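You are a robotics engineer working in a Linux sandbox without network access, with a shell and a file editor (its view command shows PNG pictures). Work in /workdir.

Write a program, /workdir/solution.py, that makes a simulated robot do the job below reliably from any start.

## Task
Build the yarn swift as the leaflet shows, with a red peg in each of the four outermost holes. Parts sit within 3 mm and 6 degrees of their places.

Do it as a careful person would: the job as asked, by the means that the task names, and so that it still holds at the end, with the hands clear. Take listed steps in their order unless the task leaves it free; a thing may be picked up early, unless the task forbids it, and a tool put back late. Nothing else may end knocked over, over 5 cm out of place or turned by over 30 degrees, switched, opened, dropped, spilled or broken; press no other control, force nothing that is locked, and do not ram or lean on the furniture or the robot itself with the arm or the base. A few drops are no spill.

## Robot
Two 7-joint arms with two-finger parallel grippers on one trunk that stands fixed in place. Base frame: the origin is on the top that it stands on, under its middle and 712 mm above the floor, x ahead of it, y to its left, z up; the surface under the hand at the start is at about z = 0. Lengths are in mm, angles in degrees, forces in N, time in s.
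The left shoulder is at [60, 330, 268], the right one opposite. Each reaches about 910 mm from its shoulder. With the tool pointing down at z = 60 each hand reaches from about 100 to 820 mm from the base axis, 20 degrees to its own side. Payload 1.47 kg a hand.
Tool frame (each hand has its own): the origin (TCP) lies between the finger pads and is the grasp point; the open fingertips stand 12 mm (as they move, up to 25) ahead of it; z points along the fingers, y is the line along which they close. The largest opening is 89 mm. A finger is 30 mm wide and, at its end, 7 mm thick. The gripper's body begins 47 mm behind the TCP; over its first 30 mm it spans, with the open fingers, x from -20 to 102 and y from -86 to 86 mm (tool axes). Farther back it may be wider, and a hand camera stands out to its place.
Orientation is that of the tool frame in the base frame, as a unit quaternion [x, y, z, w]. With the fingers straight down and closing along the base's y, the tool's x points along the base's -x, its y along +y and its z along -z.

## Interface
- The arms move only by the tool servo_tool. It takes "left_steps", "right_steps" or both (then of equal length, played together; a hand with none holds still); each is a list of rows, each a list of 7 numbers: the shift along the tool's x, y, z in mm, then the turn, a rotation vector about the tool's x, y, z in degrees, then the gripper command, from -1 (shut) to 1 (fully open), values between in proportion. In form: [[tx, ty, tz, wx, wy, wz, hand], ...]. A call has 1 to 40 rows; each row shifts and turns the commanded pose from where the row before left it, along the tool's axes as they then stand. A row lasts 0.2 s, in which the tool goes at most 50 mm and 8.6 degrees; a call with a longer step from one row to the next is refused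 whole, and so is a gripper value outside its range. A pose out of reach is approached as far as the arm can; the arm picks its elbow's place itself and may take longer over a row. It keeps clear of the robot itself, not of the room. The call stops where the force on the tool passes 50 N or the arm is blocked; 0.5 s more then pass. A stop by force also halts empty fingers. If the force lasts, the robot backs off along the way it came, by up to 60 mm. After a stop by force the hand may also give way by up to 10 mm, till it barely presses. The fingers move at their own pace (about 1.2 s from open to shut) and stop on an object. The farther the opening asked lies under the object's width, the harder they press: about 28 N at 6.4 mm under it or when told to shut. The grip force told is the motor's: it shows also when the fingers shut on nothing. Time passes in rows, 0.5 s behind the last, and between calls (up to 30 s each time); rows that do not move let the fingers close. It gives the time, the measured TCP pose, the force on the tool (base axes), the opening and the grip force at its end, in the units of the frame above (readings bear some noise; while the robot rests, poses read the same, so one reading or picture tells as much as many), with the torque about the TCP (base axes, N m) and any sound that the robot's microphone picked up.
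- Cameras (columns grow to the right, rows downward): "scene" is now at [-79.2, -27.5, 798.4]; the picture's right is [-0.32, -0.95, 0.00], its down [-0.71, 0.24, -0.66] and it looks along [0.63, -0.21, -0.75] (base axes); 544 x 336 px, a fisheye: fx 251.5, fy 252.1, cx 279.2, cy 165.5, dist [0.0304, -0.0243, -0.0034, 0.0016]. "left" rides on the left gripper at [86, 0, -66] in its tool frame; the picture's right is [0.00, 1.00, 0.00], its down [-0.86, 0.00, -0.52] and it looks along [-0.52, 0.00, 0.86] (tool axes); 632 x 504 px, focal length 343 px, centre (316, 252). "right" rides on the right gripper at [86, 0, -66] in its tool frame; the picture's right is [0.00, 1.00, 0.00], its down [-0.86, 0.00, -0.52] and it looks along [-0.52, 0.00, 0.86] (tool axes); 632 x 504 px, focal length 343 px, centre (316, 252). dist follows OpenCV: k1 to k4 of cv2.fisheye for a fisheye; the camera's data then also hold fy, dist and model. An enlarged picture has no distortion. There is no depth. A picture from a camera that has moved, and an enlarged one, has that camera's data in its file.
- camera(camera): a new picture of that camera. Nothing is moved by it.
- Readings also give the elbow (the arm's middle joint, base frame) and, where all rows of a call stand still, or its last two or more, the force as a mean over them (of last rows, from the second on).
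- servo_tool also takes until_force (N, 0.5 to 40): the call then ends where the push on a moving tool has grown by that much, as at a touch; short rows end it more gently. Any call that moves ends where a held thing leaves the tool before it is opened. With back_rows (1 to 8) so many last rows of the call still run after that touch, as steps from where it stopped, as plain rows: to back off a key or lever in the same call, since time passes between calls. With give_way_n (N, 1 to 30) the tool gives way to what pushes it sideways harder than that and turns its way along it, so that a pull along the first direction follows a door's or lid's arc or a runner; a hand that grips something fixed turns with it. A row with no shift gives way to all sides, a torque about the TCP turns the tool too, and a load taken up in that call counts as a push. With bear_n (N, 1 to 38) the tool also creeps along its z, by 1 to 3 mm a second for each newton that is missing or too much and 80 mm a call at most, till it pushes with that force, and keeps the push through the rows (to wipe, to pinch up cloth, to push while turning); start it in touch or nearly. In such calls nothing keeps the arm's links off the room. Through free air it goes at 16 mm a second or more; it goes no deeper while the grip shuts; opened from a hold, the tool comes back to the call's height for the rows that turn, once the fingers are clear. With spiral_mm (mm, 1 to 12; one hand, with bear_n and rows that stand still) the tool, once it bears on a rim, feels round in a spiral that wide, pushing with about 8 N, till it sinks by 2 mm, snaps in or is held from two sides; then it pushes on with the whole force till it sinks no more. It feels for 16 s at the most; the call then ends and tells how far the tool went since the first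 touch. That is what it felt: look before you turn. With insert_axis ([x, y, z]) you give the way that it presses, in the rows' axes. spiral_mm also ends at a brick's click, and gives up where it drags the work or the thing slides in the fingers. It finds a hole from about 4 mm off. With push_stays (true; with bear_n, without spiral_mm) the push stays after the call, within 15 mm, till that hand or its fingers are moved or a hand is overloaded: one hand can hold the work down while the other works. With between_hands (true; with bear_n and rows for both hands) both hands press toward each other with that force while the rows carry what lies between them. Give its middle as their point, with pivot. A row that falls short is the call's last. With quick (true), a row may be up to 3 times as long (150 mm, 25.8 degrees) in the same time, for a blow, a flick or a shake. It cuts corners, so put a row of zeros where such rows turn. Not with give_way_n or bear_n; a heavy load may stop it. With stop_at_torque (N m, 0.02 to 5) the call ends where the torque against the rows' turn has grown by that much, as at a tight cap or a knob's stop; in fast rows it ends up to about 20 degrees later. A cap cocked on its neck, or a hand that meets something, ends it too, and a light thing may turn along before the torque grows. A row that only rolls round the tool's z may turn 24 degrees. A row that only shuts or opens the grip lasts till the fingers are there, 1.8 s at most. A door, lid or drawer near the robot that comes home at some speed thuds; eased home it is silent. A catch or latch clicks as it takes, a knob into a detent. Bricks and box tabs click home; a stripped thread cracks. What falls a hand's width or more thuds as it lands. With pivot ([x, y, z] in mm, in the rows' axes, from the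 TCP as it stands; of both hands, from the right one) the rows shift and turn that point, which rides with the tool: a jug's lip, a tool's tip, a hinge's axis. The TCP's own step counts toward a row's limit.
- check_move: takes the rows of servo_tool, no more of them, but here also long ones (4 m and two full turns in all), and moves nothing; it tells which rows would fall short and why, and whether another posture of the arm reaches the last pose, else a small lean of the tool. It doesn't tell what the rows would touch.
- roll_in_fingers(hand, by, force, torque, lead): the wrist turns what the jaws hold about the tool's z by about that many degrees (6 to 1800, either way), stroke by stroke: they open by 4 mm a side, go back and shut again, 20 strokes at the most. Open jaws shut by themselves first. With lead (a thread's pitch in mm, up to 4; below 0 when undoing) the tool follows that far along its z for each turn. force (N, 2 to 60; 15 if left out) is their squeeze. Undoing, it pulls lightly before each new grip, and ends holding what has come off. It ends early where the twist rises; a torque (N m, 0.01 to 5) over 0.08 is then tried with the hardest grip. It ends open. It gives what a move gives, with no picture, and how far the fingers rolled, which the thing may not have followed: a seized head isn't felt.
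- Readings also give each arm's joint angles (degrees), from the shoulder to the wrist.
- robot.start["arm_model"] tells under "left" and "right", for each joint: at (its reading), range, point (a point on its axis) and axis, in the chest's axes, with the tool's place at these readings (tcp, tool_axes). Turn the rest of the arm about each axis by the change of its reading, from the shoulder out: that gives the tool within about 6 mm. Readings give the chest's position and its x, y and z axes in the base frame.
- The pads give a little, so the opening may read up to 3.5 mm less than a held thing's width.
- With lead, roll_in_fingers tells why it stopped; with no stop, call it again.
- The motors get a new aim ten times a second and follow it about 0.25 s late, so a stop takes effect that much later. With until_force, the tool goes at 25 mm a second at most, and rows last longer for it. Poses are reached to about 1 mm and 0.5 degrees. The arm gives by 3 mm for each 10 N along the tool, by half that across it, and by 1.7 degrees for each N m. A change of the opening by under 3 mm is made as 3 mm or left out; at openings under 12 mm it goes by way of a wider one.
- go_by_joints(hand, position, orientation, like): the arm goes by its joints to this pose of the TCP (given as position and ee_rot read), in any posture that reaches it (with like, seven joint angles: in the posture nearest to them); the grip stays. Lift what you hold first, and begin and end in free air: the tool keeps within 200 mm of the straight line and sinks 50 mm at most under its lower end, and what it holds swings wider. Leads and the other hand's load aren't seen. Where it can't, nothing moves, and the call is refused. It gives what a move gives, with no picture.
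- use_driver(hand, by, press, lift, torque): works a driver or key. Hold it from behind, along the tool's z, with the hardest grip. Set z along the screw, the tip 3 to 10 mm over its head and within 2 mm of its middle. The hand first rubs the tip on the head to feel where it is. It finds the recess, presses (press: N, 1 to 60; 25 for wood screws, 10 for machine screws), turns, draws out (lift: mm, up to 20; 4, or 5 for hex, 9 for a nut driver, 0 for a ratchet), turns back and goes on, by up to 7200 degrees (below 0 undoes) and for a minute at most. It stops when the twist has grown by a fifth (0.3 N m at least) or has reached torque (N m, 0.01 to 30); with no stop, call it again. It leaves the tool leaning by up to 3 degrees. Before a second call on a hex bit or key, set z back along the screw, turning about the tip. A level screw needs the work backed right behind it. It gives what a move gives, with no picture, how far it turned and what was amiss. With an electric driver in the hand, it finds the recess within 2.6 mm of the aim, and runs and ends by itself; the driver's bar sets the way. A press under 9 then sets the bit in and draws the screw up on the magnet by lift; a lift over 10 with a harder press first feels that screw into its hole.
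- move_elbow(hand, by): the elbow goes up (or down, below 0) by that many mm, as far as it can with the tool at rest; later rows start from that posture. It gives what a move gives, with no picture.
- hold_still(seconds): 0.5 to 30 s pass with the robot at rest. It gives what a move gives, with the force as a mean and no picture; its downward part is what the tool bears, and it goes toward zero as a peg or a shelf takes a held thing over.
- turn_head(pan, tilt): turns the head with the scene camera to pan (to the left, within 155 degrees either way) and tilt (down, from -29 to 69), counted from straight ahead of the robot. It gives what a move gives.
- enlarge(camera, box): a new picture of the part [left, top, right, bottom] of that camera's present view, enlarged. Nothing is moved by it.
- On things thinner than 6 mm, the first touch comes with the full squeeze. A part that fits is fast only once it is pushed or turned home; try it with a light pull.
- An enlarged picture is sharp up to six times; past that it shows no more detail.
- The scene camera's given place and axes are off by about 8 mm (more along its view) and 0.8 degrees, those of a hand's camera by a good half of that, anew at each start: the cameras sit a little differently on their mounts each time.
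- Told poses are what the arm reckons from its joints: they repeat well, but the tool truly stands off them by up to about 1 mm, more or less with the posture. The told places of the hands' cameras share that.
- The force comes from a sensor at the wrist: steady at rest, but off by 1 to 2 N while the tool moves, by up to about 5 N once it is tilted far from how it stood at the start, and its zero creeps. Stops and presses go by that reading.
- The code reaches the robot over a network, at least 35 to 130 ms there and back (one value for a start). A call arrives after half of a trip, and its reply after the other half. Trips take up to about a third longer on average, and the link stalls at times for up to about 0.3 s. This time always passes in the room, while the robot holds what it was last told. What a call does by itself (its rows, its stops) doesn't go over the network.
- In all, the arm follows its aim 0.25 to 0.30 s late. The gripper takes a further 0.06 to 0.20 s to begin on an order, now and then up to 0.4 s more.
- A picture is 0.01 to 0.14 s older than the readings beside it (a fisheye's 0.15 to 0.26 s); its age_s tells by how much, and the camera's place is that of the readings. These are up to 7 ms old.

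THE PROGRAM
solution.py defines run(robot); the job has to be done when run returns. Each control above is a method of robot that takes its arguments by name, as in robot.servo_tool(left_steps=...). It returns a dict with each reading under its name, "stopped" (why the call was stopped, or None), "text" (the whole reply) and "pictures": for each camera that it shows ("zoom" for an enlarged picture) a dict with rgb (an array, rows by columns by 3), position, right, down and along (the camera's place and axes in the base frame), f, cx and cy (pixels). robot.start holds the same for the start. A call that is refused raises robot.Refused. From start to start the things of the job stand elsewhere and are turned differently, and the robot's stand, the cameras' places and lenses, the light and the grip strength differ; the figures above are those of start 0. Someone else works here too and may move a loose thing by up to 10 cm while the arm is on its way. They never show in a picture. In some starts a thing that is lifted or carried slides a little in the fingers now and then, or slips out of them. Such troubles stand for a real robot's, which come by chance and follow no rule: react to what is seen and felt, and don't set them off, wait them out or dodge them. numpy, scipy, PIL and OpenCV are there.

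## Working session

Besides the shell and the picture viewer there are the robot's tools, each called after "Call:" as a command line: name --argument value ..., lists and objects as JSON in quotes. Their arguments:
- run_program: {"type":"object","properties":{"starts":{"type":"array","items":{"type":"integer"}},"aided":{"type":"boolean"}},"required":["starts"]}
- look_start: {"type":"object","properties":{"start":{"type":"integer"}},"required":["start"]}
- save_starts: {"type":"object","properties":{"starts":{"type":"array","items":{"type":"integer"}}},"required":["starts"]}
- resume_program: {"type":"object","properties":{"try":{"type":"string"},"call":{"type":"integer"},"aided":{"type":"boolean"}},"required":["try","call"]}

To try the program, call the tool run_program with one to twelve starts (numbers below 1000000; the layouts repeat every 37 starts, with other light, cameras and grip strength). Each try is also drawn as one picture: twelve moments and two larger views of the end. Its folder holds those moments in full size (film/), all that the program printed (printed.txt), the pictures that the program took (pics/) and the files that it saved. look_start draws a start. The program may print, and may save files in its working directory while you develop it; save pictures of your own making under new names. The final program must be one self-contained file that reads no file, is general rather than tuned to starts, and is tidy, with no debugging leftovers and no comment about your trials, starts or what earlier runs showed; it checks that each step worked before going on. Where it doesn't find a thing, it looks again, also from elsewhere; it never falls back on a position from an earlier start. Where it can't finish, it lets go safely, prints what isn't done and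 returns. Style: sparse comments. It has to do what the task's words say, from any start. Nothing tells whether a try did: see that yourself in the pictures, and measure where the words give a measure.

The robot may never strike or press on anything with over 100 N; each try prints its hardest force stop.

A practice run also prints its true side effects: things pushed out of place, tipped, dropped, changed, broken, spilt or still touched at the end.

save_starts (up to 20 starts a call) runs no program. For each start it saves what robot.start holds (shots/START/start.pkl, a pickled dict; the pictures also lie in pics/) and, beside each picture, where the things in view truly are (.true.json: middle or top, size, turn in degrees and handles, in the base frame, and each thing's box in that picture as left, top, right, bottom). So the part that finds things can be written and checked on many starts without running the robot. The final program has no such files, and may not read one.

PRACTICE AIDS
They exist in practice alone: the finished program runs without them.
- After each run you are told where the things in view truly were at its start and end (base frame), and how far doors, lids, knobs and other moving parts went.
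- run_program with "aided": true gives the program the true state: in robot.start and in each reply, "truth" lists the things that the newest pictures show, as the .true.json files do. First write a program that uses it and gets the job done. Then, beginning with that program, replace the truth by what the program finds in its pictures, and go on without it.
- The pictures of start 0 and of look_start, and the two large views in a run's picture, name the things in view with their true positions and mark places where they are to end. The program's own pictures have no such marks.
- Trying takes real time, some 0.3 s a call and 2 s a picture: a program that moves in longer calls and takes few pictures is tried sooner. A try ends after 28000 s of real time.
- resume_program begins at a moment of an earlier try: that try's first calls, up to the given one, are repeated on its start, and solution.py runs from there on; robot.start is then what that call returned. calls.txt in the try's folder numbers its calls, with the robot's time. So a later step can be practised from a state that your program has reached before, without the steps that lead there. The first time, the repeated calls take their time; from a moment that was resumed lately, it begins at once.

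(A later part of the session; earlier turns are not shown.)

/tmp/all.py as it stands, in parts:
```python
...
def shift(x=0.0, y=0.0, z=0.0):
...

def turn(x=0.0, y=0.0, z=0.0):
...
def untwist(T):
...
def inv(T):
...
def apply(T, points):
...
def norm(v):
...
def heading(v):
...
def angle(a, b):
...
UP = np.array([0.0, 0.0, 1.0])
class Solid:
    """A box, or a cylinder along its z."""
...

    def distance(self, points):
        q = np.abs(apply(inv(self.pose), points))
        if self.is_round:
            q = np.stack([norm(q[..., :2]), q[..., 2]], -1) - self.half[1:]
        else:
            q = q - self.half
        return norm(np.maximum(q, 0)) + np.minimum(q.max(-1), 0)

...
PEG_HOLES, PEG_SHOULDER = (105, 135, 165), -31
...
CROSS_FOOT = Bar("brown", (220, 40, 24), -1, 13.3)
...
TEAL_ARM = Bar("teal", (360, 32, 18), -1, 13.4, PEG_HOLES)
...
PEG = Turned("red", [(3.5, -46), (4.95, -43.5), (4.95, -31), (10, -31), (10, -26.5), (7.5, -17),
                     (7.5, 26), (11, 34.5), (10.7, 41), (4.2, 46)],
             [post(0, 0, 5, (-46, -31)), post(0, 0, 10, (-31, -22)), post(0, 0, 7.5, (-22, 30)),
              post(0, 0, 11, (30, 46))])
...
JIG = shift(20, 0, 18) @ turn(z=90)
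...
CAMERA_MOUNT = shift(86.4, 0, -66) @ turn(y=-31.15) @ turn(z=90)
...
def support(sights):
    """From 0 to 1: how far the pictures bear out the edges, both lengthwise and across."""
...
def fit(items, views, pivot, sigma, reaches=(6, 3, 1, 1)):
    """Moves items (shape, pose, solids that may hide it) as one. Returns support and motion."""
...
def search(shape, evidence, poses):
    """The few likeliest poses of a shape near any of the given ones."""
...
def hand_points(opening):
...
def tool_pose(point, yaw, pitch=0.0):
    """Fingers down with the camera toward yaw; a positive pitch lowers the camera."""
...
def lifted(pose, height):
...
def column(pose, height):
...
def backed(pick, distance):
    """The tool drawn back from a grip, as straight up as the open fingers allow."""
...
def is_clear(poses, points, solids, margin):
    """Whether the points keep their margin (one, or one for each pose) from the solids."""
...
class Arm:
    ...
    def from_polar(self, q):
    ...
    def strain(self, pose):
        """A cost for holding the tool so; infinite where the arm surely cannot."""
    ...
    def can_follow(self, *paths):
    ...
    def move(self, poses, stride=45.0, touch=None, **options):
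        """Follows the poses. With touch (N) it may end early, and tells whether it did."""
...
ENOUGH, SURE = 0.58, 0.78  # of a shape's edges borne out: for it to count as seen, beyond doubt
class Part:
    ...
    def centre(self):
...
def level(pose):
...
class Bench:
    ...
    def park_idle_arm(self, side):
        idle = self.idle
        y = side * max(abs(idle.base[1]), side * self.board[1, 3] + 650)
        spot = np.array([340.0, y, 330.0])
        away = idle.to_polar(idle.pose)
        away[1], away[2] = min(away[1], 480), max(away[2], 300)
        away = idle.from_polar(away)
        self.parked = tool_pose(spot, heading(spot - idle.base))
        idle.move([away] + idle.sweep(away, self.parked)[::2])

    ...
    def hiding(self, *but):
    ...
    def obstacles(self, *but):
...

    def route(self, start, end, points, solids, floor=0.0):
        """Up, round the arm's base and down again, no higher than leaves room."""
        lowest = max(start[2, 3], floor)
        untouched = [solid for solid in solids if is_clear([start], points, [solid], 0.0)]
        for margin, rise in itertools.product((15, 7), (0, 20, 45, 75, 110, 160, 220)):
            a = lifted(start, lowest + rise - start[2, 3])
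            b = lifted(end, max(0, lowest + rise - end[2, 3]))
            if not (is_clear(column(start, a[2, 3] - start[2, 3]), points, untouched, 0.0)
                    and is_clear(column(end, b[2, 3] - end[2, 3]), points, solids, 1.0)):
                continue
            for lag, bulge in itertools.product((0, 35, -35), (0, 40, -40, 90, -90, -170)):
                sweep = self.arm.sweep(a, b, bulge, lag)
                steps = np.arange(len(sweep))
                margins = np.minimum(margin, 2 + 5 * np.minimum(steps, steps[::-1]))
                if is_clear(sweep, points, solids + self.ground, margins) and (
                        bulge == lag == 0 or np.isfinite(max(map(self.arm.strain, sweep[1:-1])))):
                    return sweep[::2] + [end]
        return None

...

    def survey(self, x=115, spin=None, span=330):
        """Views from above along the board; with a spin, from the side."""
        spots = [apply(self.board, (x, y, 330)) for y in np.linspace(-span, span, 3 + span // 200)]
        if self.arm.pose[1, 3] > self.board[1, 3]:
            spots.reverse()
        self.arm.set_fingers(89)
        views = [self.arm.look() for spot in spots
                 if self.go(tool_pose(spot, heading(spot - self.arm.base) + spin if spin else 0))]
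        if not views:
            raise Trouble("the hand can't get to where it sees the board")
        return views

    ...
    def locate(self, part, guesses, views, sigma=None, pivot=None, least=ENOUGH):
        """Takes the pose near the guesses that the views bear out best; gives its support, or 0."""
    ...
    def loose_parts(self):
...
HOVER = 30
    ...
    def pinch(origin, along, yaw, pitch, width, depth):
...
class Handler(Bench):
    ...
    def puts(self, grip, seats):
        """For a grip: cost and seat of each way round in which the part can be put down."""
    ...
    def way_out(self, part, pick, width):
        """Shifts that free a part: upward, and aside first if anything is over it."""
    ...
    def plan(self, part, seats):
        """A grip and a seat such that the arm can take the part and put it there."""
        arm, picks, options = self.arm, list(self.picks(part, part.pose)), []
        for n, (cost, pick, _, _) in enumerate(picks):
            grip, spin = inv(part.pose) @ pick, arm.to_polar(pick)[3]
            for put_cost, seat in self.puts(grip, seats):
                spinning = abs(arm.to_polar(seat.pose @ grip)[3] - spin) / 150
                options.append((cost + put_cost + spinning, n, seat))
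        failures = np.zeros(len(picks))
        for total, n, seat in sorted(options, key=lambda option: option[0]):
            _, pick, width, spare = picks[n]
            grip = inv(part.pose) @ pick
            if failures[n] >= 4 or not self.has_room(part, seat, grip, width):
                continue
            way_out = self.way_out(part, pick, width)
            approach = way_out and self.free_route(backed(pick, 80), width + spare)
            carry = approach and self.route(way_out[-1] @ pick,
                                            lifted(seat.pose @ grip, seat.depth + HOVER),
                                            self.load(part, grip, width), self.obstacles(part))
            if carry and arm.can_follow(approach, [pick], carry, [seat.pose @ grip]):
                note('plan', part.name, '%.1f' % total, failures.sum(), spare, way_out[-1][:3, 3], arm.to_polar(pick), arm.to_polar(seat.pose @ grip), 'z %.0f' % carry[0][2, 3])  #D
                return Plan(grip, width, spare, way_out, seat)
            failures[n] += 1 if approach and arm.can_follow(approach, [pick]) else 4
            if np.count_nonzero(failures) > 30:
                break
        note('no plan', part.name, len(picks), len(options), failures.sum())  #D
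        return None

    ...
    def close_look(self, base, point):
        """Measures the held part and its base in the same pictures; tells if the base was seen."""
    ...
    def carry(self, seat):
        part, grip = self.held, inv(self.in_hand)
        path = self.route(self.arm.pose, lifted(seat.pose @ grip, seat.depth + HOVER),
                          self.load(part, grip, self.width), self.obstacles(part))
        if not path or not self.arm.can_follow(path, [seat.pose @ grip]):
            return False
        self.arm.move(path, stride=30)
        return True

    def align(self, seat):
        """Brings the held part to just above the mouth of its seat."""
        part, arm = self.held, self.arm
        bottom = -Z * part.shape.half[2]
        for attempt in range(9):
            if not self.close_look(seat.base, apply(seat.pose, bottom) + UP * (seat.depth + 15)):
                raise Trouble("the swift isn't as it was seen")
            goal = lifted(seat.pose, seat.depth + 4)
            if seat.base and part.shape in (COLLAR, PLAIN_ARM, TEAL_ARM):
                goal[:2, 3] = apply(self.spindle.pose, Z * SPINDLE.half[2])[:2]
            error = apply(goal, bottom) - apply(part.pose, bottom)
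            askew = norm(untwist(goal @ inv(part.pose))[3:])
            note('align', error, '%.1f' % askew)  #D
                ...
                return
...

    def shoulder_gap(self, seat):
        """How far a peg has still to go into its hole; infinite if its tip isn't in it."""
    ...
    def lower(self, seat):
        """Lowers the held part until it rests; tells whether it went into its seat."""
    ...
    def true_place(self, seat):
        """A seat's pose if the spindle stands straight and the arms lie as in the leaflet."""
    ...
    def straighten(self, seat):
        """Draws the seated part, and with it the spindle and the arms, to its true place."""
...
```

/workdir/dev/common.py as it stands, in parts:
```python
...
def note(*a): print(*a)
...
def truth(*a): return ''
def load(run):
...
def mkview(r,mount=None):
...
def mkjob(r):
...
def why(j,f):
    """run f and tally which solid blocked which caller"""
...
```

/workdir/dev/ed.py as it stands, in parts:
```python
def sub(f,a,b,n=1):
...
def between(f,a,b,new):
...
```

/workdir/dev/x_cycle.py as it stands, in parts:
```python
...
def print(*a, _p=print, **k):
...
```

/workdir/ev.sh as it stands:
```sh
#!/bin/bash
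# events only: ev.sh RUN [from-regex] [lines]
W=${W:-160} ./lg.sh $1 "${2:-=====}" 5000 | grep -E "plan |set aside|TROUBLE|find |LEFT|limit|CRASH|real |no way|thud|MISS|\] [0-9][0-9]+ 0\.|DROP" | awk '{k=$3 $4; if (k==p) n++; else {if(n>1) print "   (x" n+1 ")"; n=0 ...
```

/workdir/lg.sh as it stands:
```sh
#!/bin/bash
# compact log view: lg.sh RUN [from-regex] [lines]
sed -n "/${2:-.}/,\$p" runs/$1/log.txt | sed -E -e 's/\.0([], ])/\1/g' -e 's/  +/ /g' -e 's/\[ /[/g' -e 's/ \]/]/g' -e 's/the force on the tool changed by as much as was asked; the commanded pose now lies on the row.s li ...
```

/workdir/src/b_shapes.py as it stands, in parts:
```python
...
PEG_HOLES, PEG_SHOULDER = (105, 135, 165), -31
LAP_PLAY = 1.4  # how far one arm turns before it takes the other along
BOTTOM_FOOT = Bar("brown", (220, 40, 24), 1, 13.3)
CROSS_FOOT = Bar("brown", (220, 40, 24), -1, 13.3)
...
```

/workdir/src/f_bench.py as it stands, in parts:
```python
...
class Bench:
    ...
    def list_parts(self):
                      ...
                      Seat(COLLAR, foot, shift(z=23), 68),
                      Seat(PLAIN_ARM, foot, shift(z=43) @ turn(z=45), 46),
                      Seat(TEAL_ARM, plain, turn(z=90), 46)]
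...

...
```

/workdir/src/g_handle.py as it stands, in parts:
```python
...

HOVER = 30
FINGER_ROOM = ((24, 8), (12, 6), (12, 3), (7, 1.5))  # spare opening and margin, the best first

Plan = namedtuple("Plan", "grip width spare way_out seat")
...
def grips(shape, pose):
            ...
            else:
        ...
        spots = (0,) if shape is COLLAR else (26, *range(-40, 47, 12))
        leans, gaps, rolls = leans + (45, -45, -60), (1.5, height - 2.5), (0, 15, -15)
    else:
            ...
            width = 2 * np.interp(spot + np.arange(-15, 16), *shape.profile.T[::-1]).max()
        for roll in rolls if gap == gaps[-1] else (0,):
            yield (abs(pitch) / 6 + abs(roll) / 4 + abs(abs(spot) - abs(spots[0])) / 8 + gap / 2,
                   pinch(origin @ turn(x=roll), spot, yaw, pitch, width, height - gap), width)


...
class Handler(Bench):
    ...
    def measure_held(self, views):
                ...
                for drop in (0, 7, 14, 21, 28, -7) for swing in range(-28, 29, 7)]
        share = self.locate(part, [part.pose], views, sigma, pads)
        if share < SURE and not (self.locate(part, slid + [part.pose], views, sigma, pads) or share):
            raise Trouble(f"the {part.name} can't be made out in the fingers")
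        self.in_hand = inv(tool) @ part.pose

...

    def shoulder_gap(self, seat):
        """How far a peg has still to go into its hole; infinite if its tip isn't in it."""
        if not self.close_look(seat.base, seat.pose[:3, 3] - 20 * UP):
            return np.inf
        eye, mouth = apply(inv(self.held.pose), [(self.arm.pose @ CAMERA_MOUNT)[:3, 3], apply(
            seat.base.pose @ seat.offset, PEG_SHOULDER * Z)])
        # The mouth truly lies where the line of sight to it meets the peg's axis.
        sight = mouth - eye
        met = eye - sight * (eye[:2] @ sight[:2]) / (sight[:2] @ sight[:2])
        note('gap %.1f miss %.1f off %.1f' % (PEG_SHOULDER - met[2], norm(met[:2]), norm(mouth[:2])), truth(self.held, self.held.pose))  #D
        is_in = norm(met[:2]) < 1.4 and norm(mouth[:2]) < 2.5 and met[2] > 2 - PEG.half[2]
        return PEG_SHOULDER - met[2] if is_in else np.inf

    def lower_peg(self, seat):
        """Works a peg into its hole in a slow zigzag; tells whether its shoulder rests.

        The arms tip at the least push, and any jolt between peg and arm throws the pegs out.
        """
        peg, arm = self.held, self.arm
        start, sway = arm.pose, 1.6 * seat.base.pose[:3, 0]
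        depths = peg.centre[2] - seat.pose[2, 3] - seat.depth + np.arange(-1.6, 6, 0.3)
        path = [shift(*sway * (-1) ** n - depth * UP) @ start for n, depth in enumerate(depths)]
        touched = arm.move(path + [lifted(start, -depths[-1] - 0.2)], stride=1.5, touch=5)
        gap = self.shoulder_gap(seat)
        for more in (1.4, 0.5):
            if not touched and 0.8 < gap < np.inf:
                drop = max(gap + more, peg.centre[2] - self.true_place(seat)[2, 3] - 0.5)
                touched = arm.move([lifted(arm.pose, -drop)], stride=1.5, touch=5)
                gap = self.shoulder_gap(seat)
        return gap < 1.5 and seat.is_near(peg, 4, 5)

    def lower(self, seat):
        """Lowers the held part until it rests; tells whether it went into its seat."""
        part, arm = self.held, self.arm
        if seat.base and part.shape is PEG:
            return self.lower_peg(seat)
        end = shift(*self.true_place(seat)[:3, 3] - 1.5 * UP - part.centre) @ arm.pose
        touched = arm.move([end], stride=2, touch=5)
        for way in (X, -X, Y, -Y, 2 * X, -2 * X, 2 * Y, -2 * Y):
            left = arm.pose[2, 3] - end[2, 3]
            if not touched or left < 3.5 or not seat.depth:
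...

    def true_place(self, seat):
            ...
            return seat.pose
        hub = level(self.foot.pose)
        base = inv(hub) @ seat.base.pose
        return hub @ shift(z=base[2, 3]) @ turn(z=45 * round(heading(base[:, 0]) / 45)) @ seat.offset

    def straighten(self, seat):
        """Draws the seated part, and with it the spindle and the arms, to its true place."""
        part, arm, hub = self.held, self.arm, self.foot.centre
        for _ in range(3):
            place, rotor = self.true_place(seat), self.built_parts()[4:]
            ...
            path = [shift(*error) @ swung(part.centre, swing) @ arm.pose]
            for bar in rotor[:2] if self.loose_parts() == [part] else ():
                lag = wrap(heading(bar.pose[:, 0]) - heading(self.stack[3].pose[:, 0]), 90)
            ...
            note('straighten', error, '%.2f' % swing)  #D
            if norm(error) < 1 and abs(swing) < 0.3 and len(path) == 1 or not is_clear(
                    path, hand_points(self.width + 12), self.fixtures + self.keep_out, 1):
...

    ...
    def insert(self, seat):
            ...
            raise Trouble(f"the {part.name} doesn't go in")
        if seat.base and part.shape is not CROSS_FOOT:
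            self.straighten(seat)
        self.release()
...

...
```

```bash
cd /workdir && cat dev/common.py && cat > /tmp/b.py <<'EOF'
exec(open('/workdir/dev/common.py').read())
for run,ids in (('034_start19',(151,153,155)),('034_start24',(105,107,115))):
    R=load(run)
    for i in ids:
        j=mkjob(R[i]); views=[mkview(R[i]),mkview(R[i+1])]; part=j.parts[R[i]['held']]
        ih=R[ids[0]]['in_hand'] if i!=115 else R[i]['in_hand']
        pose=R[i]['tool']@ih; oth=j.hiding(part)
        s0=support([(v,PEG,pose,oth) for v in views])
        pads=R[i]['tool']@shift(z=15)
        s1,m1=fit([(PEG,pose,oth)],views,pads,(0.3,0.3,0.3,0.3,0.3,0.3),(1,1))
        s2,m2=fit([(PEG,pose,oth)],views,pads,(3,0.5,3,1.5,4,1.5))
        print(run,i,'%.2f'%s0,'%.2f'%s1,untwist(inv(pose)@m1@pose),'%.2f'%s2,untwist(inv(pose)@m2@pose))
EOF
timeout 300 python /tmp/b.py; python dev/v.py 034_start19 0.8 152 154
```

```text
import glob,pickle,sys,time,os
src=''.join(open(f).read() for f in sorted(glob.glob('/workdir/src/[a-y]_*.py')))
open('/tmp/all.py','w').write(src)
exec(compile(src,'/tmp/all.py','exec'))
def note(*a): print(*a)
np.set_printoptions(precision=2,suppress=True,linewidth=170)
def overlay(view,items,scale=2,crop=None):
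    im=cv2.resize(view.rgb,None,fx=scale,fy=scale,interpolation=cv2.INTER_CUBIC)
    for it in items:
        shape,pose=it[:2]; others=it[2] if len(it)>2 else ()
        _,px,_,_=view.outline(shape,pose,others)
        for u in px:
            cv2.circle(im,tuple(int(round(v*16)) for v in ((u+.5)*scale-.5)),14,(255,0,255),-1,cv2.LINE_AA,4)
    if crop is not None: im=im[int(crop[1]*scale):int(crop[3]*scale),int(crop[0]*scale):int(crop[2]*scale)]
    return im
def save(ims,name='/workdir/pics/a.png',cols=2):
    h=max(i.shape[0] for i in ims);w=max(i.shape[1] for i in ims)
    M=np.zeros((h*((len(ims)+cols-1)//cols),w*cols,3),'u1')
    for k,i in enumerate(ims): M[k//cols*h:k//cols*h+i.shape[0],k%cols*w:k%cols*w+i.shape[1]]=i
    cv2.imwrite(name,M[...,::-1])
SHAPES={'cross foot':CROSS_FOOT,'collar':COLLAR,'plain arm':PLAIN_ARM,'teal arm':TEAL_ARM,'peg':PEG,'spindle':SPINDLE,'bottom foot':BOTTOM_FOOT}
def moved(a, b): return np.r_[b[:3, 3] - a[:3, 3], untwist(b @ inv(a))[3:]]
def truth(*a): return ''
def load(run):
    f=open(glob.glob(f'/workdir/runs/{run}/views.pkl')[0],'rb'); R=[]
    try:
        while 1: R.append(pickle.load(f))
    except EOFError: pass
    return R
def mkview(r,mount=None):
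    v=View(dict(r['pic'],rgb=cv2.imdecode(r['png'],1)),r['mount'] if mount is None else mount,r['tool'][:3,3],r['opening']); v.id=r['id']; return v
class FakeRobot:
    start=pickle.load(open('/workdir/shots/1/start.pkl','rb'))
    class Refused(Exception): pass
    def check_move(s,**k): return dict(text='every row is in reach')
def mkjob(r):
    rob=FakeRobot(); j=Job(rob); rd=dict(r['readings']); j.arm=Arm(rob,r['arm'],rd); j.idle=Arm(rob,'left' if r['arm']=='right' else 'right',rd)
    j.arm.mount_error[:]=r['mount']; j.board=r['board']; j.tint=r['tint']; j.furnish()
    if hasattr(j,'list_parts'): j.list_parts()
    else: j.parts=[Part(n,SHAPES[n]) for n,_ in r['parts']]
    for p,(n,P) in zip(j.parts,r['parts']): p.pose=P
    if r['held'] is not None: j.held=j.parts[r['held']]; j.in_hand=r['in_hand']
    return j
import collections
def why(j,f):
    """run f and tally which solid blocked which caller"""
    global is_clear
    old=is_clear; C=collections.Counter(); od=Solid.distance; last=[0]
    def dist(s,p): last[0]=s; return od(s,p)
    def spy(*a):
        ok=old(*a)
        if not ok:
            fr=sys._getframe(1); s=last[0]
            C[(fr.f_code.co_name,fr.f_lineno,str(s.pose[:3,3].round()),str(s.half.round()))]+=1
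        return ok
    is_clear=spy; Solid.distance=dist; t=time.time(); r=f(); is_clear=old; Solid.distance=od
    for k,n in C.most_common(6): print('   ',n,*k)
    print('    %.1fs'%(time.time()-t),flush=True); return r
034_start19 151 0.94 0.95 [ 0.03 -0.05 -0.01 -0.04 -0.06 -0.  ] 0.95 [-0.02  0.01 -0.05 -0.17 -0.2  -0.01]
034_start19 153 0.96 0.96 [-0.03  0.08  0.01  0.13  0.02  0.  ] 0.92 [-0.27  0.33  0.19  1.36  1.18  0.01]
034_start19 155 0.95 0.95 [-0.01  0.07  0.01  0.12  0.02  0.  ] 0.91 [-0.32  0.4   0.21  1.53  1.32  0.01]
034_start24 105 0.29 0.45 [-0.65 -0.49  0.14 -0.26  0.24 -0.05] 0.95 [-2.62  1.16  2.38  2.29  4.48 -0.23]
034_start24 107 0.41 0.65 [-0.54 -0.5   0.12 -0.2   0.07 -0.05] 0.97 [-2.45  1.03  2.39  2.35  4.41 -0.23]
034_start24 115 0.99 0.99 [ 0.1   0.04 -0.02  0.07 -0.12  0.  ] 0.99 [ 0.12  0.02 -0.01  0.1  -0.15  0.03]
```

View /workdir/pics/a.png

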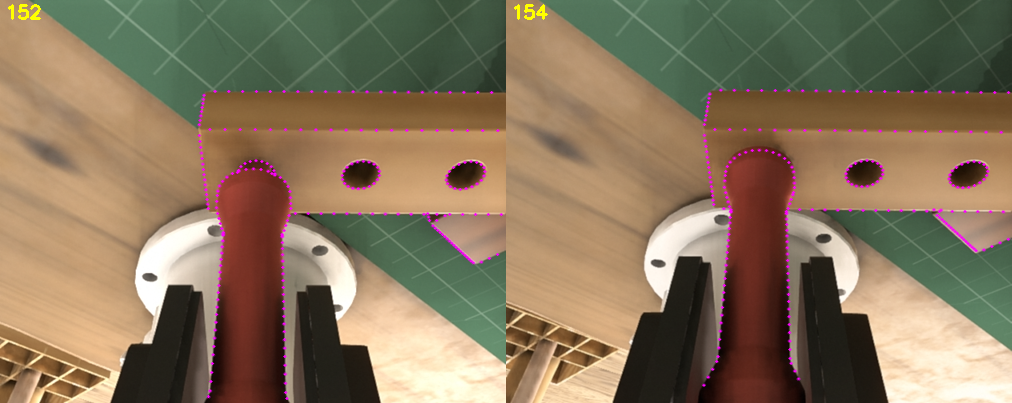

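```bash
cd /workdir && cat > /tmp/c.py <<'EOF'
import re,glob,numpy as np,collections
D=collections.defaultdict(list)
for f in glob.glob('/workdir/runs/03[04]_*/log.txt'):
    L=open(f).read().split('\n')
    for a,b,c in zip(L,L[1:],L[2:]):
        if ' swift ' in a and 'locate peg' in b and a.split(']')[0]==b.split(']')[0]:
            m=re.search(r'T \[(.*?)\].* e\[(.*?)\]',b)
            if m:
                z=float(m[1].split(',')[2]); e=[float(x) for x in m[2].split()]
                if abs(e[0])<4: D[z].append(z+e[2])
for z in sorted(D): print(z,len(D[z]),'%.2f %.2f'%(np.mean(D[z]),np.std(D[z])))
EOF
python /tmp/c.py; for s in 25 27 19; do echo "--- $s"; ./ev.sh 034_start$s "===== peg" 40 | tail -n +4; done
```

```text
99.0 11 98.86 0.49
100.0 2 100.65 0.55
101.0 72 100.81 0.62
102.0 1 102.90 0.00
103.0 8 102.45 0.31
--- 25
[319 451] .servo_tool None thud [400.9 -466.3 131.7] [-0.9 -0.1 0.6] 32.9
[320 452] .servo_tool r1 the force on the tool passed its limit at 50 N (the readings are from after the stop); the commanded pose is now the measured one thud 
[320 452] TROUBLE r1 the force on the tool passed its limit at 50 N (the readings are from after the stop); the commanded pose is now the measured one
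[335 468] MISS peg [149 150 151 152] 1 0.19 [-2.9 0.9 -1. 0.1 1.4 0.] T [389 -536 15] -141.0/93 e[8.3 306.6 86.2]
[335 468] MISS peg [149 150 151 152] 1 0.02 [-4.4 2.3 0.9 0. 0.7 -0.] T [44 -405 10] 97.0/89 e[120.6 -59.1 93.7]
   (x4)
[335 468] find peg 16 0.90 T [389 -536 15] -141.0/93 e[-0.3 0.5 -0.5]
[335 468] MISS peg [149 150 151 152] 7 0.35 [89.5 -428.9 -48.4 1.1 -1.1 45.3] T [389 -536 15] -141.0/93 e[-131.9 -125.1 37.7]
[335 468] find peg 10 0.88 T [389 -536 15] -141.0/93 e[-100.2 -170.6 0.4]
[335 468] MISS peg [149 150 151 152] 7 0.35 [89.5 -428.9 -48.4 1.1 -1. 45.3] T [389 -536 15] -141.0/93 e[-131.9 -125.1 37.7]
[335 468] find peg 10 0.82 T [44 -405 10] 97.0/89 e[0.9 0.5 1.5]
[335 468] no plan peg 25 0 0.0
[335 468] no plan peg 25 0 0.0
   (x3)
[335 468] set aside peg
[336 468] plan peg 9.1 0 12 [-26. -15. 30.] [-31.4 373.2 37.7 -15.9 0.7 2.4] [-70.4 279.7 38.9 -19.6 0.1 -0.] z 88
[368 516] plan peg 24.6 0 24 [0. 0. 30.] [-72.7 333.9 40.5 154. 8.7 58.7] [19. 366.1 141.6 55.9 -24.9 16.8] z 230
[378 535] TROUBLE the fingers didn't shut on what they were to take
[395 557] plan peg 26.4 0 24 [0. 0. 30.] [-73. 340.1 39.7 154.2 8.7 59.2] [18.9 366.1 147.1 56. -24.9 16.8] z 230
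[406 579] .servo_tool r5 LEFT THE TOOL [160.8 -654.9 71.3] [-0.3 0.3 -0.6] 0.0
[406 579] TROUBLE r5 LEFT THE TOOL 
[423 601] plan peg 27 0 24 [0. 0. 30.] [-70.6 296.5 39.1 153.7 9.3 59.3] [19. 366.1 99. 56. -24.9 16.8] z 179
[433 622] TROUBLE the fingers didn't shut on what they were to take
[450 643] plan peg 27 0 24 [0. 0. 30.] [-70.7 296.9 38.4 154. 9. 59.4] [18.9 366.1 99.3 56. -24.9 16.8] z 178
[460 664] TROUBLE the fingers didn't shut on what they were to take
[476 686] MISS collar [197 198 199 200] 1 0.53 [-0. 0.2 -0.1 0.1 -0.1 -0.] T [284 -350 41] 34.0/0 e[-0. 0.2 0.]
[477 686] plan peg 28.5 0 24 [0. 0. 30.] [-70.7 296.7 38.5 154.2 8.7 59.3] [19. 366. 99.1 56. -24.9 16.8] z 178
[487 707] TROUBLE the fingers didn't shut on what they were to take
[504 728] plan peg 29.4 0 24 [0. 0. 30.] [-70.7 296.8 38.5 154.2 8.8 59.3] [18.9 365.9 99. 56. -24.9 16.8] z 179
[514 749] TROUBLE the fingers didn't shut on what they were to take
[531 770] plan peg 28 0 24 [0. 0. 30.] [-71.3 308.3 38.8 154.8 8.1 59.5] [19. 366.1 111.2 56. -24.9 16.8] z 179
[542 793] .servo_tool r6 LEFT THE TOOL [159.4 -621.5 69.5] [-1.1 0.1 -0.4] 0.0
[542 793] TROUBLE r6 LEFT THE TOOL 
[559 814] plan peg 34 0 24 [0. 0. 30.] [-70.2 290. 38.9 153.2 9.8 59.1] [18.9 366. 99.2 56. -24.8 16.7] z 179
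[569 834] TROUBLE the fingers didn't shut on what they were to take
[586 856] plan peg 26.9 0 24 [0. 0. 30.] [-72.2 312.1 39.6 154.8 8.3 59.6] [18.9 366.2 123.5 56. -23.8 16.1] z 230
[595 875] TROUBLE the fingers met something above the peg
--- 27
[263 351] plan peg 2.8 0 24 [0. 0.1 45.] [-9.9 289.4 87. -5.1 0.9 15.] [30.1 124.3 135.9 -0.1 0. 15.] z 152
   (x4)
[388 531] real 780 cpu 53 pictures 167
--- 19
[334 464] .servo_tool None thud [166.6 -233.6 156.9] [-0.2 0.6 -0.6] 21.2
[336 464] TROUBLE the swift isn't as it was seen
[367 498] MISS collar [169 170 171 172] 1 0.43 [0.5 0.9 -1.3 0.2 0. -0.] T [285 -350 41] -102.0/0 e[0.4 0.2 0.1]
[367 498] MISS plain arm [169 170 171 172] 1 0.24 [-2.1 -5.4 -0.7 0.8 0.7 2.] T [285 -350 61] 143.0/0 e[-3.6 -4.9 -0.3]
[367 498] MISS teal arm [169 170 171 172] 1 0.23 [-0.2 1.6 -0.5 0.6 -0.3 -0.2] T [285 -351 61] 53.0/1 e[-2.1 2. -0.6]
[367 498] MISS peg [169 170 171 172] 1 0.10 [0.9 4.1 0.4 -0.1 0. -0.] T [424 -119 13] -8.0/84 e[-25.1 -108.8 89.8]
[367 498] MISS peg [169 170 171 172] 1 0.03 [-1.1 0.2 0.1 0. -0.2 0.] T [256 -581 53] -90.0/0 e[-89.9 113.4 48.6]
   (x3)
[367 498] locate plain arm [169 170 171 172] 11 0.84 [0.1 -0.7 0.3 -0.1 -0.1 22.4] T [285 -350 61] 143.0/0 e[0.2 -0.6 0.]
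[367 498] MISS peg [169 170 171 172] 7 0.31 [-156.5 -210.9 -48.8 0.4 2.4 -142.5] T [256 -581 53] -90.0/0 e[3.8 -80.7 -0.3]
[367 498] find peg 16 0.90 T [337 -551 17] -107.0/89 e[0.3 -0.5 0.4]
[367 498] MISS peg [169 170 171 172] 7 0.31 [-156.5 -210.9 -48.8 0.4 2.4 -142.5] T [256 -581 53] -90.0/0 e[3.8 -80.7 -0.2]
[367 498] find peg 10 0.88 T [424 -119 13] -8.0/84 e[0.4 0.2 0.1]
[367 498] MISS peg [169 170 171 172] 7 0.32 [-156.5 -210.9 -48.8 0.4 2.4 -142.5] T [256 -581 53] -90.0/0 e[3.8 -80.7 -0.3]
[367 498] find peg 8 0.81 T [256 -581 53] -90.0/0 e[-295.4 -117.7 -42.2]
[367 498] no plan peg 46 0 0.0
[367 498] no plan peg 46 2 0.0
[368 498] plan peg 9.1 0 12 [0. 0. 30.] [-36.4 394.2 36.6 18.9 5.2 -15.] [30. 350.6 248.5 -5.2 -0.1 -15.] z 87
[395 560] plan peg 0.2 0 24 [0. 0. 30.] [31.4 280.7 291. -51.4 -0. 0.] [18.8 343. 135.5 -41. -0. 0.] z 321
[437 623] no plan peg 12 0 0.0
[437 623] no plan peg 12 8 0.0
   (x3)
[437 623] set aside peg
[438 623] plan peg 10.5 0 24 [0. 15. 30.] [32.4 446.7 31.6 22.2 -16.2 0.2] [40. 371. 38.9 20.1 -1.3 -0.5] z 82
[467 654] plan peg 29.9 0 7 [0. 0. 30.] [37.4 350.4 38.9 14. 31.3 -51.5] [-49.1 196.5 97.8 19.4 -10. 28.3] z 179
[477 667] TROUBLE the fingers didn't shut on what they were to take
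[494 687] plan peg 31.1 0 12 [0. 0. 30.] [37.4 350.4 38.7 14.5 31.5 -50.5] [-49.1 196.7 98.4 19.5 -10. 28.3] z 179
[504 705] TROUBLE the fingers didn't shut on what they were to take
[521 725] plan peg 28.5 0 12 [0. 0. 30.] [37.4 350.4 38.7 15.1 31.9 -49.8] [-49.1 196.5 98.3 19.5 -10. 28.3] z 179
[531 744] TROUBLE the fingers didn't shut on what they were to take
[547 764] MISS collar [235 236 237 238] 1 0.53 [-0. -0.2 -0. -0.1 0. 0.] T [285 -349 41] -106.0/0 e[0.6 -0.7 -0.6]
[548 764] plan peg 35.5 0 12 [0. 0. 30.] [37.4 350.4 38.8 15.2 32. -49.7] [-49.1 196.8 98.2 19.5 -10. 28.3] z 179
[558 783] TROUBLE the fingers didn't shut on what they were to take
[575 803] plan peg 33.5 0 12 [0. 0. 30.] [36.6 339.3 38.9 16.3 32.9 -49.] [-49.1 196.7 109.8 19.6 -10.1 28.3] z 229
[609 861] locate peg [263 264] 55 0.83 [0.9 -0.2 -0.8 -6.5 -11. -0.4] T [171 -468 97] -48.0/0 e[-1.8 0.9 -1.1]
[623 890] locate peg [271 272] 55 0.89 [1. -0.6 0.1 -3.2 -5. 0.] T [173 -470 98] -47.0/1 e[-0.9 1.1 -0.7]
   (x3)
```

```bash
cd /workdir && cp -r src src_bak4 && cat dev/ed.py && cat > /tmp/e.py <<'EOF'
exec(open('/workdir/dev/ed.py').read())
between('g','    def shoulder_gap(self, seat):','    def lower(self, seat):','''    def shoulder_gap(self, seat):
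        """How far a peg has still to go into its hole; infinite unless it is straight in it."""
        peg = self.held
        if not self.close_look(seat.base, seat.pose[:3, 3] - 20 * UP):
            return np.inf
        eye, mouth = apply(inv(peg.pose), [(self.arm.pose @ CAMERA_MOUNT)[:3, 3], apply(
            seat.base.pose @ seat.offset, PEG_SHOULDER * Z)])
        # A second measure of the mouth: where the line of sight to it meets the peg's axis.
        sight = mouth - eye
        met = eye - sight * (eye[:2] @ sight[:2]) / (sight[:2] @ sight[:2])
        gap = PEG_SHOULDER - (met[2] + mouth[2]) / 2
        note('gap %.1f (%.1f) z %.1f miss %.1f off %.1f' % (gap, PEG_SHOULDER - met[2], peg.centre[2], norm(met[:2]), norm(mouth[:2])), truth(peg, peg.pose))  #D
        is_in = norm(met[:2]) < 1.4 and norm(mouth[:2]) < 2.5 and gap < seat.depth - 2
        return gap if is_in and angle(peg.pose[:3, 2], UP) < 2.2 else np.inf

    def held_at(self, height):
        return lifted(self.arm.pose, height - (self.arm.pose @ self.in_hand)[2, 3])

    def zigzag(self, seat, start, end):
        """Takes the held peg from one height to another, swaying so that its arm doesn't cling."""
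        heights = np.linspace(start, end, max(5, int(abs(end - start) / 0.3)))
        widths = np.minimum(1.6, 0.35 * np.arange(len(heights))[::-1])
        self.arm.move([shift(*seat.base.pose[:3, 0] * width * (-1) ** n) @ self.held_at(height)
                       for n, (width, height) in enumerate(zip(widths, heights))], 1.5, touch=5)

    def lower_peg(self, seat):
        """Works a peg into its hole until its shoulder just rests, or else out again.

        The arms tip at the least push, and if they rock they throw the pegs out.
        """
        mouth, rest = seat.pose[2, 3] + seat.depth, self.true_place(seat)[2, 3] - 0.3
        self.zigzag(seat, mouth + 2, mouth - 6)
        if self.shoulder_gap(seat) < np.inf:
            self.straighten(seat)
            for rock in (TEAL_ROCK, 0, -TEAL_ROCK) if seat.base.shape is TEAL_ARM else (0, -0.5):
                self.arm.move([self.held_at(rest + rock)], stride=1.5, touch=5)
                gap = self.shoulder_gap(seat)
                if RESTING < gap < np.inf and not rock:
                    self.zigzag(seat, rest + 0.5, rest)
                    gap = self.shoulder_gap(seat)
                if gap < RESTING:
                    return True
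                if gap == np.inf:
                    break
        self.zigzag(seat, self.held.centre[2], mouth + 1)
        return False

''')
sub('g','''HOVER = 30
''','''HOVER = 30
RESTING = 1.3  # a gap under a peg's shoulder that can't be told from none
''')
sub('b','''LAP_PLAY = 1.4  # how far one arm turns before it takes the other along
''','''ARM_HEIGHT = 43  # over the middle of the feet
LAP_PLAY = 1.4  # how far one arm turns before it takes the other along
TEAL_ROCK = 1.9  # how far the same play lets an end of the teal arm rest above or below level
''')
sub('f','shift(z=43) @ turn(z=45)','shift(z=ARM_HEIGHT) @ turn(z=45)')
sub('g','''        hub = level(self.foot.pose)
        base = inv(hub) @ seat.base.pose
        return hub @ shift(z=base[2, 3]) @ turn(z=45 * round(heading(base[:, 0]) / 45)) @ seat.offset
''','''        hub = lifted(level(self.foot.pose), JIG[2, 3] - self.foot.centre[2])
        yaw = 45 * round(heading((inv(hub) @ seat.base.pose)[:, 0]) / 45)
        return hub @ shift(z=ARM_HEIGHT * (seat.base is not self.foot)) @ turn(z=yaw) @ seat.offset
''')
sub('g','''        """Draws the seated part, and with it the spindle and the arms, to its true place."""
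        part, arm, hub = self.held, self.arm, self.foot.centre
''','''        """Draws the entered part, and with it the spindle and the arms, over its true place."""
        part, arm, hub = self.held, self.arm, self.foot.centre
        is_last = self.loose_parts() == [part]
        slack = 6 if part.shape is PEG and not is_last else 1
''')
sub('g','''rotor[:2] if self.loose_parts() == [part] else ():''','''rotor[:2] if is_last else ():''')
sub('g','''if norm(error) < 1 and abs(swing)''','''if norm(error) < slack and abs(swing)''')
sub('g','''        if seat.base and part.shape is not CROSS_FOOT:
            self.straighten(seat)''','''        if seat.base and part.shape not in (CROSS_FOOT, PEG):
            self.straighten(seat)''')
sub('g','''        share = self.locate(part, [part.pose], views, sigma, pads)
        if share < SURE and not (self.locate(part, slid + [part.pose], views, sigma, pads) or share):
''','''        unmoved = support([(view, part.shape, part.pose, self.hiding(part)) for view in views])
        least = max(ENOUGH, unmoved - 0.02)
        share = self.locate(part, [part.pose], views, sigma, pads, least) or unmoved
        if share < SURE and not (self.locate(part, slid + [part.pose], views, sigma, pads, least)
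                                 or share > ENOUGH):
''')
sub('g','leans + (45, -45, -60)','leans + (45, -45)')
sub('g','''        for roll in rolls if gap == gaps[-1] else (0,):
            yield (abs(pitch) / 6 + abs(roll) / 4 + abs(abs(spot) - abs(spots[0])) / 8 + gap / 2,
                   pinch(origin @ turn(x=roll), spot, yaw, pitch, width, height - gap), width)
''','''        depth = min(height - gaps[0], height - gap + abs(pitch) / 12)
        for roll in rolls if gap == gaps[-1] else (0,):
            yield (abs(pitch) / 6 + abs(roll) / 4 + abs(abs(spot) - abs(spots[0])) / 8 + gap / 2,
                   pinch(origin @ turn(x=roll), spot, yaw, pitch, width, depth), width)
''')
EOF
python /tmp/e.py && W=200 ./lg.sh 034_start30 . 70 | grep -vE "swift|locate (peg|bottom|spindle|plain|teal|cross)" | head -50
```

```text
def sub(f,a,b,n=1):
    f='/workdir/src/'+[x for x in __import__('os').listdir('/workdir/src') if x.startswith(f+'_')][0] if len(f)==1 else f
    s=open(f).read(); assert s.count(a)>=1,(f,a); assert n==0 or s.count(a)==1,('many',f,a); open(f,'w').write(s.replace(a,b))
def between(f,a,b,new):
    f='/workdir/src/'+[x for x in __import__('os').listdir('/workdir/src') if x.startswith(f+'_')][0] if len(f)==1 else f
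    s=open(f).read(); i=s.index(a); j=s.index(b,i+1) if b else len(s); open(f,'w').write(s[:i]+new+s[j:])
[3 3] head [257. -165. 0.]
[18 27] mat [264. -144. 0. 0. 0. 0.] 0.74529016
[28 45] cal [2. -1.9 -4.9 -0.1 0.4 0. 0.8 -5.8 0. 0. 0. -0.] [264.8 -149.8 0. 0. 0. -0.] [0.5 0.5 0.5 0.6 0.7 0.7 0.6] 0.63
[28 45] board 0.57 [-0. -0. 0. 0. 0. 0.]
[28 45] MISS cross foot [0 1 2 3] 1 0.20 [-8.1 -0.5 -1.3 -0.2 0.9 -0.6] T [416 194 17] -169.0/3 e[-139.1 -344.2 -0.1]
[28 45] find cross foot 8 0.83 T [416 194 17] -169.0/3 e[-0.6 0. 0.7]
[28 45] MISS collar [0 1 2 3] 1 0.16 [5.2 3.7 -1.4 0.1 -0.3 0.] T [211 242 15] -115.0/12 e[79.2 -388. 24.8]
[28 45] find collar 4 0.87 T [211 242 15] -115.0/12 e[0.2 -0.2 0.4]
[28 45] MISS plain arm [0 1 2 3] 11 0.10 [2.5 -0.1 0.2 -0.2 -0.2 1.2] T [150 45 15] -90.0/0 e[137.6 -194.7 46.3]
[28 45] find plain arm 8 0.67 T [150 45 15] -90.0/0 e[0.7 0.3 1.]
[36 69] MISS teal arm [0 1 2 3] 1 0.12 [-0.7 -0.3 0.3 -0.1 0.6 1.9] T [175 -461 15] -102.0/0 e[-25.6 506.2 0.3]
[36 69] find teal arm 8 0.66 T [175 -461 15] -102.0/0 e[-0.3 -0.7 -0.1]
[44 83] ===== cross foot
[45 83] plan cross foot 1.4 0 24 [0. 0. 30.] [58.7 603.7 34.1 -48. 3.2 0.3] [44.7 256.3 32.6 -44.8 -0. 0.] z 109
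[56 104] shut 39.9 40 [0.1 0.1 0.9 -0.4 -0.1 0.3]
[63 111] align [1.4 -0.2 -26.7] 0.3
[66 114] align [-0.5 -0. 0.] 0.3
[67 117] .servo_tool r11 TOUCH [242.5 -150.1 43.2] [0.3 0.2 -0.3] 39.9
[68 120] .servo_tool r9 TOUCH [241.8 -150.3 32.7] [-0.2 -0.1 0.4] 39.9
[70 120] lowered True [-0. -0.2 1.7] [-0.1 -0.2 0.4 -0. -0.1 0.3]
[73 124] align [-1. 0.1 -5.6] 0.1
[76 126] align [0.1 -0.2 -0.1] 0.1
[77 130] .servo_tool r16 TOUCH [241.2 -149.9 32.4] [0 0.5 -0.6] 39.9
[79 130] lowered True [-0.4 0.3 1.8] [-0.1 0.3 0.8 -0.1 -0.1 -0.1]
[84 135] ===== spindle
[85 135] plan spindle 0 0 24 [0.1 -0.1 50.] [67.9 518.2 83.4 7.1 0.6 -0.2] [38.7 288.2 86.4 6.8 -0. -0.] z 133
[95 148] shut 12.2 12 [-0. 0.4 0. 0.1 -0.1 0.3]
[102 156] align [1. 0.3 -25.7] 0.4
[105 159] align [-0.9 0.1 -0.2] 0.9
[108 161] align [0.4 -0.2 0.2] 0.4
[109 165] .servo_tool r15 TOUCH [285.7 -148.6 87.5] [0.1 -0.2 0.5] 12.2
[111 165] lowered True [-0.2 -0. 1.7] [-0.4 -0.6 0.7 -2.2 0.6 0.3]
[111 165] straighten [0.6 0.4 -0.] 0.00
```

```bash
cd /workdir && W=220 ./lg.sh 034_start30 "===== collar" 90 | grep -vE "swift|locate (peg|bottom|spindle|plain|teal|cross)" | head -50; cat runs/034_start30/printed.txt
```

```text
[116 170] ===== collar
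[117 170] plan collar 1.9 0 24 [0. 0. 30.] [75.1 593.4 35.3 1.4 2.6 -5.5] [38.8 286.7 60.3 6.8 1.8 -14.9] z 65
[119 172] .check right hand would fall short: row 14 (row 14: the arm would meet the other arm; short by 14 mm and 1 degrees; another posture of the arm reaches th
[119 172] no way [215.8 242.7 115.2 -137.1 -108.1 -4.4] True
[119 172] TROUBLE there is no way to the collar
[134 188] board 0.63 [-0.1 0.2 0. 0. 0. 0.]
[134 188] locate collar [51 52 53 54] 1 0.86 [-0.2 0.8 -0.6 0. -0.6 0.1] T [211 242 15] -114.0/12 e[-0.2 0.8 -0.2]
[134 188] ===== collar
[135 188] plan collar 3.5 16 24 [0. 0. 30.] [75.1 595.2 34.5 -104.4 16.2 5.6] [38.5 288.7 61. -53. 12. 9.] z 64
[141 202] locate collar [55 56] 1 0.90 [1. -0.5 0.5 -1.8 -1.6 0.4] T [211 242 15] -114.0/12 e[0.8 0.3 0.3]
[144 204] locate collar [55 56 57 58] 1 0.96 [0. -0. -0. -1.1 -1.5 0.3] T [211 242 15] -114.0/12 e[0.8 0.3 0.3]
[146 209] shut 39.9 40 [0.4 0.4 -0.4 -0. -0. 0.4]
[149 211] locate collar [59 60] 1 0.88 [0.5 0. 0.1 -0. -0.6 0.2] T [211 243 45] -115.0/12 e[0.9 -0.2 -0.]
[149 211] TROUBLE there is no way for the collar
[151 211] locate collar [61 62] 1 0.88 [0. -0. 0. -0. -0. 0.] T [211 243 44] -115.0/12 e[0.9 -0.2 1.]
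[152 239] .servo_tool r10 TOUCH [214 245.7 34.4] [0.5 0.5 0.4] 39.9
[156 245] no way [379.6 180.4 330. 180. 0. 0.] False
[156 245] no way [379.6 -39.6 330. 180. 0. 0.] False
[156 245] no way [379.7 -259.6 330. 180. 0. 0.] False
[156 245] no way [379.7 -479.6 330. 180. 0. 0.] False
[158 252] real 336 cpu 54 pictures 63
Looking again: there is no way to the collar
Looking again: there is no way for the collar
Stopped: the hand can't get to where it sees the board
Not done: collar, plain arm, teal arm, peg, peg, peg, peg, the last check.
```

View /workdir/runs/034_start30/film.png

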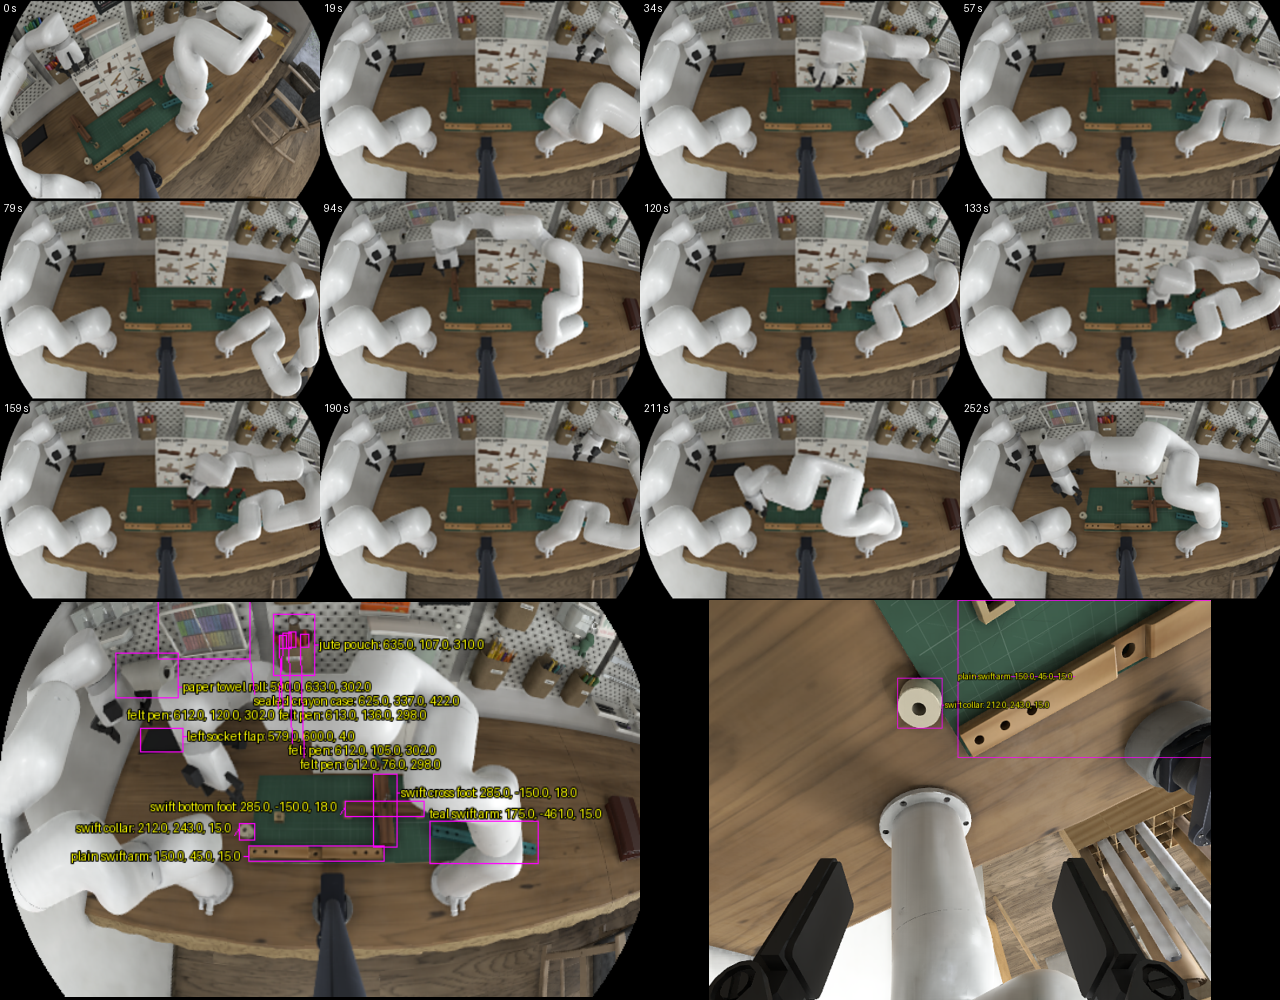

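```bash
cd /workdir && cat > /tmp/e.py <<'EOF'
exec(open('/workdir/dev/ed.py').read())
sub('f','''        y = side * max(abs(idle.base[1]), side * self.board[1, 3] + 650)
        spot = np.array([340.0, y, 330.0])
''','''        outward = np.clip(side * (self.board[1, 3] - idle.base[1]) + 720, 0, 250)
''')
sub('f','''        self.parked = tool_pose(spot, heading(spot - idle.base))
''','''        self.parked = idle.from_polar((side * np.degrees(np.arcsin(outward / 300)), 300, 330, 0, 0, 0))
''')
between('f','    def route(self, start','    def survey(self','''    def routes(self, start, end, points, solids, floor=0.0):
        """Ways up, round the arm's base and down again, the lowest first."""
        lowest = max(start[2, 3], floor)
        rooms = [solid.distance(apply(start, points)).min() for solid in solids]
        untouched = [solid for solid, room in zip(solids, rooms) if room > 0]
        solids = [solid.grown(min(0, room - 3)) if solid in self.keep_out else solid
                  for solid, room in zip(solids, rooms)]
        for margin, rise in itertools.product((15, 7), (0, 20, 45, 75, 110, 160, 220)):
            a = lifted(start, lowest + rise - start[2, 3])
            b = lifted(end, max(0, lowest + rise - end[2, 3]))
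            if not (is_clear(column(start, a[2, 3] - start[2, 3]), points, untouched, 0.0)
                    and is_clear(column(end, b[2, 3] - end[2, 3]), points, solids, 1.0)):
                continue
            for lag, bulge in itertools.product((0, 35, -35), (0, 40, -40, 90, -90, -170)):
                sweep = self.arm.sweep(a, b, bulge, lag)
                steps = np.arange(len(sweep))
                margins = np.minimum(margin, 2 + 5 * np.minimum(steps, steps[::-1]))
                if is_clear(sweep, points, solids + self.ground, margins) and (
                        bulge == lag == 0 or np.isfinite(max(map(self.arm.strain, sweep[1:-1])))):
                    yield sweep[::2] + [end]

    def free_routes(self, end, opening):
        start = self.arm.pose
        floor = 200 if norm(start[:2, 3] - end[:2, 3]) > 60 else 0
        return self.routes(start, end, hand_points(opening), self.obstacles() + self.helping, floor)

    def travel(self, routes, onward, stride):
        """Takes the first route that the arm can follow and go on from; tells if there is one."""
        for path in itertools.islice(routes, 8):
            if self.arm.can_follow(path, onward):
                self.arm.move(path, stride)
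                return True
        note('no way')  #D
        return False

    def go(self, end):
        return (np.isfinite(self.arm.strain(end))
                and self.travel(self.free_routes(end, self.arm.opening), [], 45))

''')
sub('a','''    def distance(self, points):''','''    def grown(self, by):
        return Solid(self.pose, self.half + by, self.is_round)

    def distance(self, points):''')
between('g','        path = self.route(self.arm.pose','    def align(self','''        return self.travel(self.routes(self.arm.pose, lifted(seat.pose @ grip, seat.depth + HOVER),
                                       self.load(part, grip, self.width), self.obstacles(part)),
                           [seat.pose @ grip], 30)

''')
between('g','            approach = way_out and','            if carry and arm','''            approach = way_out and next(self.free_routes(backed(pick, 80), width + spare), None)
            carry = approach and next(self.routes(
                way_out[-1] @ pick, lifted(seat.pose @ grip, seat.depth + HOVER),
                self.load(part, grip, width), self.obstacles(part)), None)
''')
EOF
python /tmp/e.py && grep -n "route(" src/*.py dev/*.py | head; cat > /tmp/b.py <<'EOF'
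exec(open('/workdir/dev/common.py').read())
R=load('034_start30'); r=R[61]; j=mkjob(r); j.width=40
def f():
    grip=inv(j.in_hand); out=[]
    for c,seat in sorted(j.puts(grip,[j.stack[2]]),key=lambda p:p[0])[:10]:
        out.append(next(j.routes(j.arm.pose,lifted(seat.pose@grip,seat.depth+HOVER),j.load(j.held,grip,40),j.obstacles(j.held)),None) is not None)
    return out
print(why(j,f))
EOF
timeout 300 python /tmp/b.py;  W=200 ./lg.sh 034_start30 "^.68 120" 6
```

```text
    64 routes 1066 [255. 150.  17.] [13. 13. 11.]
    56 is_clear 698 [255. 150.  17.] [13. 13. 11.]
    22 is_clear 698 [ 284. -148.   53.] [ 6.  6. 44.]
    22 routes 1066 [ 284. -148.   53.] [ 6.  6. 44.]
    4 routes 1066 [ 488. -150.  130.] [  8. 213. 152.]
    0.3s
[True, True, True, True, True, True, True, True, True, True]
[68 120] .servo_tool r9 TOUCH [241.8 -150.3 32.7] [-0.2 -0.1 0.4] 39.9
[70 120] locate cross foot [25 26] 1 0.90 [-0.1 -0. 0.2 -0.1 -0.1 -0.] T [285 -150 18] -180.0/1 e[-0.1 0.4 0.1]
[70 120] swift bottom foot 1 0.50 [-0.1 2. -0.4 0. 0. 0.] T [285 -150 18] -90.0/0 e[-0.1 2.5 -0.7]
[70 120] lowered True [-0. -0.2 1.7] [-0.1 -0.2 0.4 -0. -0.1 0.3]
[73 124] locate cross foot [27 28] 1 0.93 [0.1 -0. -0.1 -0. -0. 0.1] T [286 -150 51] -180.0/1 e[-0.3 0.1 0.2]
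[73 124] swift bottom foot 1 0.81 [-0.3 -0.3 -0.1 0. -0. 0.3] T [285 -150 18] -90.0/0 e[-0.3 0.2 -0.4]
```

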